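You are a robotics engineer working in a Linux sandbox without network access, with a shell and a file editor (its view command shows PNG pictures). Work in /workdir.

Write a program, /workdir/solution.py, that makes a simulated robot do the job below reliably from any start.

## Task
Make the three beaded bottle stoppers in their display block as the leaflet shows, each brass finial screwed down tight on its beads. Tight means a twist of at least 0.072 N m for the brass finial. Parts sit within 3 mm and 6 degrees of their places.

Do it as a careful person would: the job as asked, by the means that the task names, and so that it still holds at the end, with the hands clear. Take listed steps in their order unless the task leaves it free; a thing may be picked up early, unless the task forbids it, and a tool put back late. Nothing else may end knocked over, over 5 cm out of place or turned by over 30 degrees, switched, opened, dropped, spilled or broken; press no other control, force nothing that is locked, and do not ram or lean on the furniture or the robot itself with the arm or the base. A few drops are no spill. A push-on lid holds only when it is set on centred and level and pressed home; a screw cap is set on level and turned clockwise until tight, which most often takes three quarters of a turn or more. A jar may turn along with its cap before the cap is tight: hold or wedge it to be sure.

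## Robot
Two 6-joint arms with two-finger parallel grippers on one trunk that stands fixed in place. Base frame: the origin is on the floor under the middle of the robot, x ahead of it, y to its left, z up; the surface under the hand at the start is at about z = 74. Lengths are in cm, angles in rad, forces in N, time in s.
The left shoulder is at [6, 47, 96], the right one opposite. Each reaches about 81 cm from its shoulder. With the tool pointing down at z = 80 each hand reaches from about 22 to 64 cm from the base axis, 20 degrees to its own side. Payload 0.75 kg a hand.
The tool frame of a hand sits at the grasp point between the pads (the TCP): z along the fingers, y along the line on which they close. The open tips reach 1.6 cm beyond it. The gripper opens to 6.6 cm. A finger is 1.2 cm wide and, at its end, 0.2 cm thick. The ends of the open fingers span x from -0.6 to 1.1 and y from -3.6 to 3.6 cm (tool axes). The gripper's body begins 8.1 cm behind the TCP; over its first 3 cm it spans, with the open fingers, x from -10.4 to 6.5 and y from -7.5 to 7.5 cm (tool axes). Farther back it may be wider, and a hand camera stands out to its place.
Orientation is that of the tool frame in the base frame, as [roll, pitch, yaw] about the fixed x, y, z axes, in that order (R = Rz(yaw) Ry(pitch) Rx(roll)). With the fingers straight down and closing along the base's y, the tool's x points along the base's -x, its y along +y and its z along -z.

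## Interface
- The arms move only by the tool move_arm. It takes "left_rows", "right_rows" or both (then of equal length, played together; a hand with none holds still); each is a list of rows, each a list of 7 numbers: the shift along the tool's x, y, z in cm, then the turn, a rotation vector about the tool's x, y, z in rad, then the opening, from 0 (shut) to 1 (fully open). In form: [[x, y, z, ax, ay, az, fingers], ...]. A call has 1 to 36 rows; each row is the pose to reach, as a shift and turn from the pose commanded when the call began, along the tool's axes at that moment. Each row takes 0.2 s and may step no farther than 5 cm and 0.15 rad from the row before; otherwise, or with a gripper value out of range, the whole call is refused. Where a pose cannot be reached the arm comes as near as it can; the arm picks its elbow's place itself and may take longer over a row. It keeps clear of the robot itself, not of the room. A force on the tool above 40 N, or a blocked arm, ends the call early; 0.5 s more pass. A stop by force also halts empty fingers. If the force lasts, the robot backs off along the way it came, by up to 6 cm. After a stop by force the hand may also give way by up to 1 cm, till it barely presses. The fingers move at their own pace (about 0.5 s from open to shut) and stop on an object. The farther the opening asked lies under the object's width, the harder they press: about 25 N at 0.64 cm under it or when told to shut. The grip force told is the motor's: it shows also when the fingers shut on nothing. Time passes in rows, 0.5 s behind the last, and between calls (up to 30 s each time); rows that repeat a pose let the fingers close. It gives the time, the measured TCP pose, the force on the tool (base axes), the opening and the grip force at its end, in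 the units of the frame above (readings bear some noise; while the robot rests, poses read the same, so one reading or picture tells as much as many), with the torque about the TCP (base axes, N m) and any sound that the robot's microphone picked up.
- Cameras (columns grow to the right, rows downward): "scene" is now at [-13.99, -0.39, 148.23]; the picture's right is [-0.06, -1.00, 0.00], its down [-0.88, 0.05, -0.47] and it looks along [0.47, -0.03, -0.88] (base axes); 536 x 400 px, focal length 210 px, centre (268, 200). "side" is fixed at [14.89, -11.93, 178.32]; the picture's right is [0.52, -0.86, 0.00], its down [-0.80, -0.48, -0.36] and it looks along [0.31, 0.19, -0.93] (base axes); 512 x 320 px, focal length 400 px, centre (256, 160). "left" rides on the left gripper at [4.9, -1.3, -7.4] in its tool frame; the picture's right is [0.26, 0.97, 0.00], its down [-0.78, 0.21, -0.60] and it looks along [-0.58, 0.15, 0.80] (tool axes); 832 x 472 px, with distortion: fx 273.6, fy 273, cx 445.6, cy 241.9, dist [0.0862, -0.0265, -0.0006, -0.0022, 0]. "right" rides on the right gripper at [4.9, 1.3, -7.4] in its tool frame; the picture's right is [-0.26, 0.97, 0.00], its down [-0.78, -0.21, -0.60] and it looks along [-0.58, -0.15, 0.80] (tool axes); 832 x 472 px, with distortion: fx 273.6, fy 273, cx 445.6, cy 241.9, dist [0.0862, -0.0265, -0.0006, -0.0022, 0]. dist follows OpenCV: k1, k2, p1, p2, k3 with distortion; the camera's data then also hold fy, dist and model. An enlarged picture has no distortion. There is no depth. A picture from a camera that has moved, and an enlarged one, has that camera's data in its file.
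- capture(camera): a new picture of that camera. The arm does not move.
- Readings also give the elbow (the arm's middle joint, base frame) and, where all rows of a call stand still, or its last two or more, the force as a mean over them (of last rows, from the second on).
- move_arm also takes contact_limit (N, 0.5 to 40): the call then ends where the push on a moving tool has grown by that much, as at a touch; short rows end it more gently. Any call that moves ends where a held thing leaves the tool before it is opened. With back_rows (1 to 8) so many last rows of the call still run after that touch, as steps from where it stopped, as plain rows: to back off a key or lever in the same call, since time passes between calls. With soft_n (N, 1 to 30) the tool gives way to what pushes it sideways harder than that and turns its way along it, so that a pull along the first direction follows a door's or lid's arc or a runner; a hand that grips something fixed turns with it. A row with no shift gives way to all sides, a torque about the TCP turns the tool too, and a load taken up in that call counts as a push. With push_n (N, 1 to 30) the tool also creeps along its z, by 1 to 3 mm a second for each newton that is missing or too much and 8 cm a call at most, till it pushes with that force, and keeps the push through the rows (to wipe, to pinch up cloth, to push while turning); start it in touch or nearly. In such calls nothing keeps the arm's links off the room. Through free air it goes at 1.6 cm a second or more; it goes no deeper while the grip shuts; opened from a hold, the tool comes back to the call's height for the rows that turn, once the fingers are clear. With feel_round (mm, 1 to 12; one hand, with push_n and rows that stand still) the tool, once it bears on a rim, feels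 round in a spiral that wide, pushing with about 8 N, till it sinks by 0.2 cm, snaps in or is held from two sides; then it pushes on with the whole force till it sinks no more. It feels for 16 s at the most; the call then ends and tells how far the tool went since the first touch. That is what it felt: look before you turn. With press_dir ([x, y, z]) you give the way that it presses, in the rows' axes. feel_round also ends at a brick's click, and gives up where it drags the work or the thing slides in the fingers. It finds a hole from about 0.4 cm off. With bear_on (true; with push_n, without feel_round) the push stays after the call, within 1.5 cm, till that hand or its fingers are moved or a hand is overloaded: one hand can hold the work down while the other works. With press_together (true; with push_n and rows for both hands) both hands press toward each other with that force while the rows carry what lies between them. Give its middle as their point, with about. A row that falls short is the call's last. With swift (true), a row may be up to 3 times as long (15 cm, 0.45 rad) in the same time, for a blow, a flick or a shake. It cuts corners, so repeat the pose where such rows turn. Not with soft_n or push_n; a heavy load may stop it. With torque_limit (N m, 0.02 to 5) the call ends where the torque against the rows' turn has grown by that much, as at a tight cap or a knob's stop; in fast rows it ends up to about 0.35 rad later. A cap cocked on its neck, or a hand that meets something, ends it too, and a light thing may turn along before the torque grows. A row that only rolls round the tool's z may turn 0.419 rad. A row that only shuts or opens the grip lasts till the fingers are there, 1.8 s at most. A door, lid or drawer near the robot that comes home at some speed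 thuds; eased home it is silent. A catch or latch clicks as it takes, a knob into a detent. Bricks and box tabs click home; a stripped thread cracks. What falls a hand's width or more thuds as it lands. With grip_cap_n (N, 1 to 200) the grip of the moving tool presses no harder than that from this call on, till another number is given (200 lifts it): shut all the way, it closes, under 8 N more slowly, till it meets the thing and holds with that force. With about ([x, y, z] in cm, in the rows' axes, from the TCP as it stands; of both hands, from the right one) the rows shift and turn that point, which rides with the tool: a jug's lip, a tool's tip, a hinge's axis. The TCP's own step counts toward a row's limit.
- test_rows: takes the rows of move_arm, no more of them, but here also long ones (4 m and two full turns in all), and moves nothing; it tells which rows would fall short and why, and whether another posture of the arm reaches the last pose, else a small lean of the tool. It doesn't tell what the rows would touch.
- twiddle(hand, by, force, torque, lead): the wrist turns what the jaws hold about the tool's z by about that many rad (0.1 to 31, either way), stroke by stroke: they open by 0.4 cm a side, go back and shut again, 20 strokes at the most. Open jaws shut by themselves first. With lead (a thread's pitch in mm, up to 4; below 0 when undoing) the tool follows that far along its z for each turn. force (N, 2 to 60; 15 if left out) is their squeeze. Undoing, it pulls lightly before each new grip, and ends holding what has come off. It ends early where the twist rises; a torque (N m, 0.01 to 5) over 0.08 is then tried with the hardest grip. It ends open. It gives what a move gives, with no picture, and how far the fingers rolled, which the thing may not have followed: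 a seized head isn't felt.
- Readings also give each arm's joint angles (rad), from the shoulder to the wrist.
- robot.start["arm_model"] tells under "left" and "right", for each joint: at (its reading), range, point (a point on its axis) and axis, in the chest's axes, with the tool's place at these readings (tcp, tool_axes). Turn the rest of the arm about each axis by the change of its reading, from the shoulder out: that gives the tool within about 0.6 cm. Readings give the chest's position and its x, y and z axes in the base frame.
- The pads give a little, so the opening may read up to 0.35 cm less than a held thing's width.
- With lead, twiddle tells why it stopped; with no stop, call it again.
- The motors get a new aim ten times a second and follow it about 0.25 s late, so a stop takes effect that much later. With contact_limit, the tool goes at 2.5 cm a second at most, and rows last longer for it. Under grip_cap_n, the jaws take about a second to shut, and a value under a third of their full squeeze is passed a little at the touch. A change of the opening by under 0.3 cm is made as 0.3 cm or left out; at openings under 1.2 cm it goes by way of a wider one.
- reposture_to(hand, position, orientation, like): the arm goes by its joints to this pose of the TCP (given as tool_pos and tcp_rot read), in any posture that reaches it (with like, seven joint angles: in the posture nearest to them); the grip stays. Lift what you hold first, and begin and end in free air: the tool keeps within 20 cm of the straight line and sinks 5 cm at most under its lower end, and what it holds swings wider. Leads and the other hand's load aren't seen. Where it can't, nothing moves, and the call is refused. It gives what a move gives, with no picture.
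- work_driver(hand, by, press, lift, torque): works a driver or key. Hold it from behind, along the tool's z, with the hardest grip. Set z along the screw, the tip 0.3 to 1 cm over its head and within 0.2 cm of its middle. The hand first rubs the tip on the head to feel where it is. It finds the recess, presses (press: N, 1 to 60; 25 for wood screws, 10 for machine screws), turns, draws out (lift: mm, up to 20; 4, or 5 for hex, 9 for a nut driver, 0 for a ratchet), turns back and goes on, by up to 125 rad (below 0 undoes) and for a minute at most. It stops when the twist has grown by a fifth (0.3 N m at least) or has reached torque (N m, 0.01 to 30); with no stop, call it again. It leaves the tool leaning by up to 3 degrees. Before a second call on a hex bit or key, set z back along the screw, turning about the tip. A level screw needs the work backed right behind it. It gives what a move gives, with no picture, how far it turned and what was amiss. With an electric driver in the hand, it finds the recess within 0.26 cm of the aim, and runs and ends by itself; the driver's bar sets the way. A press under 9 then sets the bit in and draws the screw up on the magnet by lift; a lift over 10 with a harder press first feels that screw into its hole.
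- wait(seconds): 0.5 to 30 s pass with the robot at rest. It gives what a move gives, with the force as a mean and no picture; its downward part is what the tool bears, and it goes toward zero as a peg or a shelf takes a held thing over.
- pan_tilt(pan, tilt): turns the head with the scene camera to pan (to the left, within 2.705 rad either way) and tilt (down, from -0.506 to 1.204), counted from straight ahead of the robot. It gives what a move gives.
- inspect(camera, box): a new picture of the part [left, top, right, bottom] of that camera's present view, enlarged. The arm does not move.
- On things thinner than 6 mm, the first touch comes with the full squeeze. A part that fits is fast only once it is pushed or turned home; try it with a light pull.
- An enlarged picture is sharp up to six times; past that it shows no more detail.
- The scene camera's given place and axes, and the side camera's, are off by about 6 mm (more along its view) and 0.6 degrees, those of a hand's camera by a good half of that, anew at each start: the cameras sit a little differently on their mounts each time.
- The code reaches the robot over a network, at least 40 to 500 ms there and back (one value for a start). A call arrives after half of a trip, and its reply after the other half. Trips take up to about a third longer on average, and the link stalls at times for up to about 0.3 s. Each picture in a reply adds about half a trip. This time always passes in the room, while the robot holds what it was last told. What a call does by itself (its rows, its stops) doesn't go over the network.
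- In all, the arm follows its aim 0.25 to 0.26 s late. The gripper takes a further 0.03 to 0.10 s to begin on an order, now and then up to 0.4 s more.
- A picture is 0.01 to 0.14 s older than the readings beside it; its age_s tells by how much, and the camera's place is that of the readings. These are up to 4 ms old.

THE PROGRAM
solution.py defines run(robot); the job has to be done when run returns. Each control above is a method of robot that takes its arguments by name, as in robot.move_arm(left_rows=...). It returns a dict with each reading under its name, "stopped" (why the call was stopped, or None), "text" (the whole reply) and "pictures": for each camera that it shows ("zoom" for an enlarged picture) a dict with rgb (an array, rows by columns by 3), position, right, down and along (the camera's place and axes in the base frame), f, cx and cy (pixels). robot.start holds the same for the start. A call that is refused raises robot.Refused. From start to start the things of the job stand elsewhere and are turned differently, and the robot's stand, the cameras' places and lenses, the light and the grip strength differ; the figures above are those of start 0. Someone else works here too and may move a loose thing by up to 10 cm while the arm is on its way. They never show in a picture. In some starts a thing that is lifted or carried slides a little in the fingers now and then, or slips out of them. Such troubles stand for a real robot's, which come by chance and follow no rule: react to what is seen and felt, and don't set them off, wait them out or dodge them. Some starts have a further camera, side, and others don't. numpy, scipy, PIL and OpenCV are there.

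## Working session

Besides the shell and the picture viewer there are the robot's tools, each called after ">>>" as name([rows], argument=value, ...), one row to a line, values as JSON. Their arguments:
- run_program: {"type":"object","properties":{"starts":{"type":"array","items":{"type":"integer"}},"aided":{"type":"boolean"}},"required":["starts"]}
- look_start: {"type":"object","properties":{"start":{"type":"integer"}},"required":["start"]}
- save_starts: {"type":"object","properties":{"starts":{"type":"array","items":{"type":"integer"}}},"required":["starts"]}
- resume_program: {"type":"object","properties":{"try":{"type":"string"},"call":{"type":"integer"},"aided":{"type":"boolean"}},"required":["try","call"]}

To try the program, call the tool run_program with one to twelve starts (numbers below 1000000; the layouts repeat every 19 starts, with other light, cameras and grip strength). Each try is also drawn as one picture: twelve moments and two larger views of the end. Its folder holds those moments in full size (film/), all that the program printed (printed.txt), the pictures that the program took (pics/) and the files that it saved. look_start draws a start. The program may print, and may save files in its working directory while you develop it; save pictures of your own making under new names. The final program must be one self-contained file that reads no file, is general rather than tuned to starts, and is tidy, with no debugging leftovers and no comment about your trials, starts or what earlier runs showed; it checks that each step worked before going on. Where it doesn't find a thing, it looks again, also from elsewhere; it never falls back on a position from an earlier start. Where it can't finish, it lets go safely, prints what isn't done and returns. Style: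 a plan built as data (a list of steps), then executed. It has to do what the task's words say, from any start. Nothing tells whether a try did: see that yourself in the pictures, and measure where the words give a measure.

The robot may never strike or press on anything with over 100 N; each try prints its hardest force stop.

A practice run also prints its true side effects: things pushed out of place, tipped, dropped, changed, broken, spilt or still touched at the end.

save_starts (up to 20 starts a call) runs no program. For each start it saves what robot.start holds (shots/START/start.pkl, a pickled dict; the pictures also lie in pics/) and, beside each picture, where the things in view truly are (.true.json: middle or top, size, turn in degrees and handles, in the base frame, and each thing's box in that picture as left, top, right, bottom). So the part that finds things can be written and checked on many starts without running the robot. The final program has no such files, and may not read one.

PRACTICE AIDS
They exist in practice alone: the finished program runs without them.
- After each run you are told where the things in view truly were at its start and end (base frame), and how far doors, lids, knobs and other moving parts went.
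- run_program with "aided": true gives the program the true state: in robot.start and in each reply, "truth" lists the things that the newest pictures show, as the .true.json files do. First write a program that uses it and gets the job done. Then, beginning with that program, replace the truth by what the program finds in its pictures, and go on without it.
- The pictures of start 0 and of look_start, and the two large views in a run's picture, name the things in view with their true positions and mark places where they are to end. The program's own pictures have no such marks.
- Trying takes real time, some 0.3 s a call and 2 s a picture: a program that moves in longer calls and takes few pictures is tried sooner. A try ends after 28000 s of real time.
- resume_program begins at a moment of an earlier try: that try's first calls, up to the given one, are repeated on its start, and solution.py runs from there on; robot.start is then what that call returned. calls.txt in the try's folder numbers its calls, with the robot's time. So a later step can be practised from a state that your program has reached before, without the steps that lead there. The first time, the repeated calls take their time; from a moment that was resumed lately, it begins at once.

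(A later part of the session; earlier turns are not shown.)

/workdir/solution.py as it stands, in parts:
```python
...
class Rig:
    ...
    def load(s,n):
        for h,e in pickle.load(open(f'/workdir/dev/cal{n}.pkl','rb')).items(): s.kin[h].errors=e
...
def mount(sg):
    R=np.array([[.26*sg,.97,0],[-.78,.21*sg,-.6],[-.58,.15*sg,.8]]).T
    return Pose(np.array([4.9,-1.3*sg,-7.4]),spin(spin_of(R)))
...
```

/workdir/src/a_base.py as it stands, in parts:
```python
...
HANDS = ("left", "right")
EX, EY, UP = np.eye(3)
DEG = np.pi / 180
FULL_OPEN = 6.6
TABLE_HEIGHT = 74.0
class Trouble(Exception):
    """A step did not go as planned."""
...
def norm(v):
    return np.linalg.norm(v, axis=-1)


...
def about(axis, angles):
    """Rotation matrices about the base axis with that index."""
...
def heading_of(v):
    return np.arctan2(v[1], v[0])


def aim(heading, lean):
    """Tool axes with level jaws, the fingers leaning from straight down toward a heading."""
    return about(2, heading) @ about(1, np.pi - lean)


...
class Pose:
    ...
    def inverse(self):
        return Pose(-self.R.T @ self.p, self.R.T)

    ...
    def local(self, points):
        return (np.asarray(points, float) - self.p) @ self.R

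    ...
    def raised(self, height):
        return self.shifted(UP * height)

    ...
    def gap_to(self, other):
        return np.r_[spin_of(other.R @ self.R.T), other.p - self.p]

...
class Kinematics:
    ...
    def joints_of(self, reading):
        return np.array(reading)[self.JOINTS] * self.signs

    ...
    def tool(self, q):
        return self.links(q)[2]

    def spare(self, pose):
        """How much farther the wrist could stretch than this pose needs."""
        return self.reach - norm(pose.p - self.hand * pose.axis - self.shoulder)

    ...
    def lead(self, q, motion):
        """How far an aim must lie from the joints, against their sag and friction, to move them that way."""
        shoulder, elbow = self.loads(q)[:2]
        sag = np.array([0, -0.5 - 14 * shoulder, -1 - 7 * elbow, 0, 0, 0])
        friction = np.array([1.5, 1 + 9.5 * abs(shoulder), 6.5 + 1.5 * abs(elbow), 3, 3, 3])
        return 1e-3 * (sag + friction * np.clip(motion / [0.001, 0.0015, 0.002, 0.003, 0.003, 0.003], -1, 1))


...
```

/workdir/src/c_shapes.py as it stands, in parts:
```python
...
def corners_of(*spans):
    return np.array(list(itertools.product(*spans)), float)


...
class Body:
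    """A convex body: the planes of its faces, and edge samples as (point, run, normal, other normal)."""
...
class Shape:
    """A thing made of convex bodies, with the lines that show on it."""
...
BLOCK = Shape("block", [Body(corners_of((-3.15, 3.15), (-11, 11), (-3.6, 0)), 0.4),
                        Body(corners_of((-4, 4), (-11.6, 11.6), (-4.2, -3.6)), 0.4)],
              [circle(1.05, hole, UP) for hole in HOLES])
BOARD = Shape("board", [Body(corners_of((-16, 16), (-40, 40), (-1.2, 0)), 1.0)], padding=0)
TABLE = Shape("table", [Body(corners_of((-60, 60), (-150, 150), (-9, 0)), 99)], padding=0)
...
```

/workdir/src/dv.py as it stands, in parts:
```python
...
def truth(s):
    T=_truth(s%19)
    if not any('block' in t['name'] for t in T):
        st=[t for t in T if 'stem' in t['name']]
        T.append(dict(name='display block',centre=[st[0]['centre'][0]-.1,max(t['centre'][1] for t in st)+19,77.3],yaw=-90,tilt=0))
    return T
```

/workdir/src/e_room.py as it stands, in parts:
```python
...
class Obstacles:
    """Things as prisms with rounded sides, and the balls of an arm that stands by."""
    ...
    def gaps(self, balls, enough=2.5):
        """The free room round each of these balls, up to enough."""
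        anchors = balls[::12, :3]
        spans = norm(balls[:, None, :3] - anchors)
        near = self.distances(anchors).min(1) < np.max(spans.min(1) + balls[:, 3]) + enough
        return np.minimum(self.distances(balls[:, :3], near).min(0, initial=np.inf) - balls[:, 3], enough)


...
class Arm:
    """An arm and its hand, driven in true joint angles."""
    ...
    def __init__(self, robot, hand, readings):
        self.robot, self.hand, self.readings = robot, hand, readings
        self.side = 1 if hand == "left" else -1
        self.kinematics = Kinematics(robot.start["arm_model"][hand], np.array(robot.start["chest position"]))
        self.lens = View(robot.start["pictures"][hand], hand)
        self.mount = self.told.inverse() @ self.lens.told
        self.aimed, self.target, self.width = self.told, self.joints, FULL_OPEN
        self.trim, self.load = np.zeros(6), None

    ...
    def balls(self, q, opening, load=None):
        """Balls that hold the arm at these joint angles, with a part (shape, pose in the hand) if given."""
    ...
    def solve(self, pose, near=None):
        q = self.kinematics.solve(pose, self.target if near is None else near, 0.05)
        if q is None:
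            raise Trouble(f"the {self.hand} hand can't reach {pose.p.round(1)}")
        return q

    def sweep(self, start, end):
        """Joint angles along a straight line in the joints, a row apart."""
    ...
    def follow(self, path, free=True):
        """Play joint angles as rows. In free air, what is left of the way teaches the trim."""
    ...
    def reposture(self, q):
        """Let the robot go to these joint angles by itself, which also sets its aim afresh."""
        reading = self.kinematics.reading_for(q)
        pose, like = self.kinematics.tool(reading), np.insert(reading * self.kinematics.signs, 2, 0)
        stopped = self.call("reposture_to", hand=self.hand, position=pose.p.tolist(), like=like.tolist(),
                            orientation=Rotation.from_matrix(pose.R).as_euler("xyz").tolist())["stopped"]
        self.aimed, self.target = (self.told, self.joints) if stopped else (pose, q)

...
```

```bash
cd /workdir/src; cat > f_cell.py <<'E'


# ---------------------------------------------------------------- work place

TRAVEL_GAP = 2.0
PARKING = (22, 42, 103, -10, 0)
UNEXPLORED = Shape("unexplored", [Body(corners_of((0, 99), (-99, 99), (0, 83)), 999)])


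@dataclass(eq=False)
class Part:
    shape: Shape
    colour: str
    pose: Pose = None
    hole: int = None

    def __str__(self):
        return f"{self.colour} {self.shape.name}"


class Cell:
    """Both arms and what is known of the table, with the ways between its things."""

    def __init__(self, robot, parts):
        readings = {key: value for key, value in robot.start.items() if key != "pictures"}
        self.arms = [Arm(robot, hand, readings) for hand in HANDS]
        self.parts, self.block, self.board = parts, None, None
        self.fixtures = [(UNEXPLORED, Pose(np.zeros(3)))]
        self.table = Pose(np.array([60, 0, TABLE_HEIGHT]))

    def other(self, arm):
        return self.arms[arm is self.arms[0]]

    def ground(self, point):
        """Height of the surface under a point."""
        on_board = np.all(abs(self.board.local(point)[:2]) < BOARD.bodies[0].half[:2])
        return (self.board if on_board else self.table).p[2]

    def things(self, without=()):
        known = [(TABLE, self.table), (BOARD, self.board), (BLOCK, self.block)]
        known += [(part.shape, part.pose) for part in self.parts if part not in without]
        return [(shape, pose) for shape, pose in known if pose is not None] + self.fixtures

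    def obstacles(self, arm, without=()):
        other = self.other(arm)
        return Obstacles(self.things(without), other.balls(other.target, FULL_OPEN)[4::2])

    def station(self, arm, x, y, z, heading, lean):
        """Joint angles for a place that is given for the left hand, in cm and degrees."""
        pose = Pose(np.array([x, arm.side * y, z], float), aim(arm.side * heading * DEG, lean * DEG))
        return arm.solve(pose, np.array([0, 0, 1.4, 0, 1.5, 0]))

    def route(self, arm, goal):
        """The shortest of some sweeps to the goal that stay clear, directly or over higher places."""
        obstacles, kinematics = self.obstacles(arm), arm.kinematics
        opening = max(arm.opening, arm.width)

        def gap(q):
            return obstacles.gaps(arm.balls(q, opening, arm.load)).min()

        def exits(q):
            higher = [kinematics.solve(kinematics.tool(q).raised(height), q) for height in (4, 8, 14)]
            higher += [q - [0, angle, 0, 0, 0, 0] for angle in (0.12, 0.25, 0.45)]
            return [q] + [way for way in higher if way is not None and abs(way - q).max() < 1]

        def clear(i, j):
            if (i, j) not in sweeps:
                path = arm.sweep(stops[i], stops[j])
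                halves = np.linspace([stops[i]] + path[:-1], path, 3)[1:].reshape(-1, 6)
                sweeps[i, j] = all(gap(q) >= min(TRAVEL_GAP, *(free - 0.1 + 0.15 * norm(kinematics.tool(q).p - place)
                                                               for place, free in ends)) for q in halves) and path
            return sweeps[i, j]

        ends, sweeps = [(kinematics.tool(q).p, gap(q)) for q in (arm.target, goal)], {}
        outs, ins = exits(arm.target), exits(goal)
        stops = outs + ins + [self.station(arm, *PARKING)]
        ways = [list(dict.fromkeys([0, i, *home, j, len(outs)])) for home in ([], [len(stops) - 1])
                for i in range(len(outs)) for j in range(len(outs), len(outs) + len(ins))]
        for way in sorted(ways, key=lambda way: sum(norm(stops[i] - stops[j]) + 0.1 for i, j in zip(way, way[1:]))):
            if all(clear(i, j) for i, j in zip(way, way[1:])):
                return [q for i, j in zip(way, way[1:]) for q in sweeps[i, j]]
        raise Trouble(f"no clear way for the {arm.hand} arm")

    def travel(self, arm, goal):
        self.park(self.other(arm))
        self.go(arm, goal)

    def go(self, arm, goal):
        if abs(arm.target - goal).max() > 1e-3:
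            arm.follow(self.route(arm, goal))
        if abs(arm.joints - goal).max() > 0.5:
            arm.reposture(goal)

    def park(self, arm):
        home = self.station(arm, *PARKING)
        if abs(arm.target - home).max() > 0.15:
            self.go(arm, home)
E
cat > spy.py <<'E'


# ================= development wrapper
import pickle as _pk, copy as _cp, time as _tm, traceback as _tb
np.set_printoptions(precision=2, suppress=True, linewidth=200)
class Spy:
    def __init__(s, robot):
        s.robot, s.start, s.Refused, s.log, s.events, s.n, s.last = robot, robot.start, robot.Refused, [], [], 0, robot.start
        s.log.append(('start', {}, s.strip(robot.start)))
    def strip(s, r):
        r = dict(r); r['pictures'] = {c: {k: v for k, v in p.items() if k != 'rgb'} for c, p in r.get('pictures', {}).items()}
        return r
    def __getattr__(s, name):
        if name.startswith('__'): raise AttributeError(name)
        def f(**k):
            r = getattr(s.robot, name)(**k); s.n += 1
            s.log.append((name, k, s.strip(r))); s.last = {**s.last, **r}
            if r.get('stopped'): print('   [call %d] stopped: %s' % (s.n, r['stopped']))
            x = [l for l in r['text'].split('\n') if any(w in l for w in ('sound', 'hear', 'thud', 'crack', 'click', 'short'))]
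            if x: print('   [call %d]' % s.n, x)
            return r
        return f
    def save(s):
        _pk.dump(dict(log=s.log, events=s.events), open('spy.pkl', 'wb'))
def plain(x):
    if isinstance(x, Pose): return ('Pose', x.p, x.R)
    if isinstance(x, Shape): return ('Shape', x.name)
    if isinstance(x, View): return ('View', x.call)
    if isinstance(x, (list, tuple)): return [plain(y) for y in x]
    return x
_look = Arm.look
def look(self, points=None):
    v = _look(self, points); v.call = SPY.n
    SPY.events.append(('view', SPY.n, self.hand, v.joints, self.kinematics.errors.copy(), self.opening, TAG[0]))
    return v
Arm.look = look
TAG = ['']
E
cat > x1.py <<'E'
SURVEY = [(30, 36, 92, -15, -20), (32, 42, 96, -5, -25), (42, 54, 92, 20, -25), (48, 50, 94, 45, -25), (49, 48, 95, 30, 15), (44, 49, 97, -50, -25),
 (38,26,96,-75,10),(46,20,92,-60,40),(40,10,94,-50,30),(42,4,97,-45,20),(36,0,95,-20,60),(44,14,99,-30,50),(44,26,100,-15,25),(28,22,90,10,25),(34,12,102,25,5),(30,4,92,-10,15),(26,10,96,-55,-10),(32,18,98,-20,0)]
def run(robot):
    global SPY
    SPY = robot = Spy(robot)
    try:
        cell = Cell(robot, [])
        for arm in cell.arms: arm.reposture(arm.joints)
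        views = []; TAG[0] = 'survey'
        for arm in cell.arms:
            for p in SURVEY:
                cell.travel(arm, cell.station(arm, *p)); views.append(arm.look())
                print(arm.hand, p, arm.readings['clock'], arm.pose.gap_to(arm.kinematics.tool(arm.target))[3:], arm.trim * 1e3)
        t = _tm.process_time()
        pts, sup = calibrate(views, {a.hand: a.kinematics for a in cell.arms}); print(len(pts), sup, _tm.process_time() - t)
        for a in cell.arms: a.target = a.joints; print(np.degrees(a.kinematics.errors[:13]), a.kinematics.errors[13:])
        if not CLOSE: return
        T = {}
        for e in SPY.log:
            for t in e[2].get('truth', []): T[t['name'], tuple(np.round(t['centre']))] = t
        T = list(T.values()); cell.fixtures = []
        b = [t for t in T if 'block' in t['name']][0]; cell.block = Pose(np.array(b['centre']) + 2.1 * UP); cell.board = Pose(cell.block.p + [-6.5, 0, -4.2])
        cell.fixtures = [(UNEXPLORED, Pose(-5 * UP)), (Shape('l', [Body(corners_of((0, 2), (-40, 40), (0, 40)), 99)]), Pose(cell.block.p + [12, 0, -5.4], about(1, .52)))]
        for name in ('cube', 'round', 'barrel', 'finial', 'stem', 'block'):
            t = min([t for t in T if name in t['name'] and (t['tilt'] == 0 or name == 'stem')], key=lambda t: min(norm(np.array(t['centre'][:2]) - [38, s * 25]) for s in (1, -1)))
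            c = np.array(t['centre']); arm = cell.arms[int(c[1] < 0)]; TAG[0] = ('close', t); n = 0
            r = {'stem': 5.5, 'block': 9}.get(name, 1.6)
            for hd, ln in [(-70, 10), (-35, 35), (0, -15), (0, 40), (35, 35), (70, 10), (-100, 20), (100, 20), (-60, 35), (60, 35)]:
                R = aim(heading_of(c - arm.kinematics.shoulder) + hd * DEG, ln * DEG)
                for back in (4.5, 6, 8):
                    P = Pose(c - R @ [0.25, 0, back + (r > 2) * 3], R); q = arm.kinematics.solve(P, np.array([0, 0, 1.4, 0, 1.5, 0]), .15)
                    if q is not None and q[4] > .15 and arm.kinematics.spare(P) > 1 and cell.obstacles(arm).gaps(arm.balls(q, 6.6)).min() > .5:
                        cell.travel(arm, q); arm.look(c + corners_of(*[(-r, r)] * 3) * ([1, .4, .3] if name == 'stem' else 1)); n += 1
                        break
            print(name, n, arm.readings['clock'])
    finally:
        SPY.save()
CLOSE = 1
E
cat > mk.sh <<'E'
cd /workdir/src; cat a_base.py b_calib.py c_shapes.py d_fit.py e_room.py f_cell.py $(ls g_*.py h_*.py i_*.py j_*.py 2>/dev/null) "$@" > ../solution.py
E
sh mk.sh spy.py x1.py
cat > mock.py <<'E'
import pickle,numpy as np
from scipy.spatial.transform import Rotation
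class Mock:
    """kinematic stand-in"""
    class Refused(Exception): pass
    def __init__(s,n,G):
        s.G=G; s.start=pickle.load(open(f'/workdir/shots/{n%19}/start.pkl','rb')); s.r={k:v for k,v in s.start.items() if k!='pictures'}
        s.K={h:G['Kinematics'](s.start['arm_model'][h],np.array(s.start['chest position'])) for h in ('left','right')}
        s.q={h:s.K[h].joints_of(s.r[h+'_joint angles']) for h in s.K}; s.cmd={h:s.K[h].tool(s.q[h]) for h in s.K}; s.r['clock']=0
        s.mount={h:s.cmd[h].inverse()@G['View'](s.start['pictures'][h],h).told for h in s.K}; s.calls=0; s.jaw=lambda h,w:w
    def set(s,h,P,near=None):
        q=s.K[h].solve(P,s.q[h] if near is None else near,-.02)
        if q is None: print('MOCK unreachable',h,P.p); return
        if near is None and abs(q-s.q[h]).max()>.6: print('MOCK jump',h,q-s.q[h])
        s.q[h]=q; q=q-s.K[h].lead(q,np.zeros(6)); T=s.K[h].tool(q)
        s.r[h+'_tool_pos']=T.p.tolist(); s.r[h+'_tcp_rot']=Rotation.from_matrix(T.R).as_euler('xyz').tolist(); s.r[h+'_joint angles']=np.insert(q*s.K[h].signs,2,0).tolist()
    def reply(s,**k): s.calls+=1; s.r['clock']+=.3; return dict(s.r,stopped=None,text='',pictures={},**k)
    def reposture_to(s,hand,position,orientation,like):
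        P=s.G['Pose'](np.array(position),Rotation.from_euler('xyz',orientation).as_matrix()); s.cmd[hand]=P; s.set(hand,P,s.K[hand].joints_of(like)); return s.reply()
    def move_arm(s,left_rows=None,right_rows=None):
        for h,rows in (('left',left_rows),('right',right_rows)):
            if not rows: continue
            assert len(rows)<=36; last=c=s.cmd[h]
            for r in rows:
                P=c@s.G['Pose'](np.array(r[:3]),s.G['spin'](r[3:6])); g=last.gap_to(P)
                assert np.linalg.norm(g[:3])<.15 and np.linalg.norm(g[3:])<5 and 0<=r[6]<=1
                s.set(h,P); last=P; s.r[h+'_opening']=s.jaw(h,r[6]*6.6)
            s.cmd[h]=last; s.r['clock']+=.2*len(rows)+.5
        return s.reply()
    def capture(s,camera,key=None):
        C=s.K[camera].tool(s.K[camera].joints_of(s.r[camera+'_joint angles']))@s.mount[camera]
        p=dict(s.start['pictures'][camera],position=C.p,right=C.R[:,0],down=C.R[:,1],along=C.R[:,2])
        return dict(text='',stopped=None,pictures={key or camera:p})
    def inspect(s,camera,box):
        assert 0<=box[0]<box[2]<=832 and 0<=box[1]<box[3]<=472,box
        return s.capture(camera,'zoom')
E
cat > t4.py <<'E'
import sys,os; sys.path.insert(0,'/workdir/src'); sys.path.insert(0,'/workdir/tools'); os.chdir('/tmp')
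exec(open('/workdir/solution.py').read())
from mock import Mock; from truth import truth
calibrate=lambda *a:([],[])
m=Mock(0,globals()); m.start['truth']=truth(0); run(m)
E
time python3 t4.py
```

```text
left (30, 36, 92, -15, -20) 6.6 [ 0.17 -0.05 -0.05] [-0.53  2.98 -2.79  1.05  1.05 -1.05]
left (32, 42, 96, -5, -25) 8.2 [-0.26 -0.07 -0.05] [-0.87  0.48  0.93 -0.37 -0.37 -1.73]
left (42, 54, 92, 20, -25) 10.4 [-0.13  0.02  0.31] [-1.09 -3.91  3.36  0.81 -0.96 -0.08]
left (48, 50, 94, 45, -25) 12.200000000000001 [-0.08  0.14  0.26] [-0.18 -7.16  4.97  1.58 -1.68  1.  ]
left (49, 48, 95, 30, 15) 14.600000000000001 [ 0.28 -0.01 -0.37] [ 0.41 -0.86  0.34 -0.02 -0.04  1.7 ]
left (44, 49, 97, -50, -25) 18.6 [-0.16  0.    0.19] [ 0.79 -4.6   3.01 -1.07 -1.08  0.06]
left (38, 26, 96, -75, 10) 21.400000000000002 [ 0.27 -0.04 -0.22] [ 1.04  0.41 -0.92  0.36  0.35 -1.01]
left (46, 20, 92, -60, 40) 23.6 [ 0.13 -0.21  0.76] [ 0.15 -3.51 -3.43  1.28  1.28 -1.71]
left (40, 10, 94, -50, 30) 26.200000000000003 [-0.16  0.2   0.02] [ 0.62 -6.31  0.59 -0.22 -0.22 -0.06]
left (42, 4, 97, -45, 20) 28.000000000000004 [-0.08  0.1   0.17] [ 0.93 -9.    3.26 -1.19 -1.19  1.01]
left (36, 0, 95, -20, 60) 31.200000000000006 [ 0.15 -0.17 -0.77] [ 1.13 -1.25 -0.78 -1.82  0.27  1.71]
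left (44, 14, 99, -30, 50) 33.6 [ 0.1  -0.21 -0.28] [ 0.21  2.83 -3.43 -0.14  1.23  0.06]
left (44, 26, 100, -15, 25) 35.6 [-0.17  0.07 -0.68] [-0.39  5.21  0.62  0.96 -0.25 -1.01]
left (28, 22, 90, 10, 25) 38.199999999999996 [ 0.12 -0.17  0.11] [ 0.27  6.22 -2.39 -0.42  0.78  0.39]
left (34, 12, 102, 25, 5) 40.39999999999999 [-0.16  0.19  0.51] [-0.35 -0.18  1.31  0.77 -0.54 -0.79]
left (30, 4, 92, -10, 15) 42.59999999999999 [ 0.13 -0.22  0.89] [ 0.3  -4.64 -2.01 -0.55  0.7  -1.57]
left (26, 10, 96, -55, -10) 45.399999999999984 [-0.09  0.15 -1.  ] [-0.33  1.38  1.48  0.69 -0.6  -2.07]
left (32, 18, 98, -20, 0) 47.59999999999998 [ 0.05 -0.23 -0.07] [-0.74  4.57 -1.91 -0.6   0.66 -0.29]
right (30, 36, 92, -15, -20) 52.799999999999976 [-0.29 -0.24  0.05] [-0.18 -2.35  0.85 -1.02  1.73  1.26]
right (32, 42, 96, -5, -25) 54.39999999999997 [-0.14  0.1  -0.12] [ 0.41 -2.97  3.29  0.39  0.08  1.87]
right (42, 54, 92, 20, -25) 56.599999999999966 [-0.07 -0.01  0.22] [ 0.79 -6.15  4.89 -0.8  -0.67  0.17]
right (48, 50, 94, 45, -25) 58.39999999999996 [-0.04 -0.13  0.2 ] [-0.01 -8.6   5.97 -1.57 -1.49 -0.94]
right (49, 48, 95, 30, 15) 60.79999999999996 [ 0.31  0.02 -0.4 ] [-0.53 -1.79  0.99  0.03  0.08 -1.66]
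right (44, 49, 97, -50, -25) 64.79999999999995 [-0.14  0.    0.17] [-0.87 -5.2   3.43  1.07 -1.   -0.03]
right (38, 26, 96, -75, 10) 67.59999999999995 [ 0.28  0.05 -0.23] [-1.09  0.02 -0.65 -0.35  0.4   1.03]
right (46, 20, 92, -60, 40) 69.79999999999995 [0.14 0.22 0.75] [-0.18 -3.76 -3.25 -1.28  1.31  1.72]
right (40, 10, 94, -50, 30) 72.39999999999995 [-0.15 -0.19  0.01] [-0.64 -6.47  0.71  0.22 -0.2   0.07]
right (42, 4, 97, -45, 20) 74.19999999999995 [-0.08 -0.09  0.16] [-0.94 -9.1   3.34  1.19 -1.18 -1.01]
right (36, 0, 95, -20, 60) 77.39999999999995 [ 0.15  0.17 -0.78] [-1.14 -1.32 -0.73  1.82  0.28 -1.7 ]
right (44, 14, 99, -30, 50) 79.79999999999994 [ 0.1   0.21 -0.28] [-0.22  2.79 -3.39  0.14  1.23 -0.06]
right (44, 26, 100, -15, 25) 81.79999999999994 [-0.17 -0.07 -0.68] [ 0.39  5.18  0.64 -0.96 -0.25  1.01]
right (28, 22, 90, 10, 25) 84.39999999999993 [0.12 0.17 0.11] [-0.27  6.2  -2.37  0.42  0.78 -0.39]
right (34, 12, 102, 25, 5) 86.59999999999994 [-0.16 -0.19  0.51] [ 0.35 -0.19  1.32 -0.77 -0.54  0.8 ]
right (30, 4, 92, -10, 15) 88.79999999999994 [0.13 0.22 0.89] [-0.3  -4.65 -2.    0.55  0.7   1.57]
right (26, 10, 96, -55, -10) 91.59999999999994 [-0.09 -0.15 -1.  ] [ 0.33  1.37  1.48 -0.69 -0.6   2.07]
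right (32, 18, 98, -20, 0) 93.79999999999994 [ 0.05  0.23 -0.07] [ 0.74  4.57 -1.91  0.6   0.66  0.29]
0 [] 1.7294000000056542e-05
[0. 0. 0. 0. 0. 0. 0. 0. 0. 0. 0. 0. 0.] [0. 0. 0.]
[0. 0. 0. 0. 0. 0. 0. 0. 0. 0. 0. 0. 0.] [0. 0. 0.]
cube 9 145.2
round 9 195.60000000000005
barrel 9 245.80000000000015
finial 9 297.8000000000002
stem 9 344.4000000000003
block 5 370.00000000000034
real	0m6.703s
user	0m6.660s
sys	0m0.128s
```

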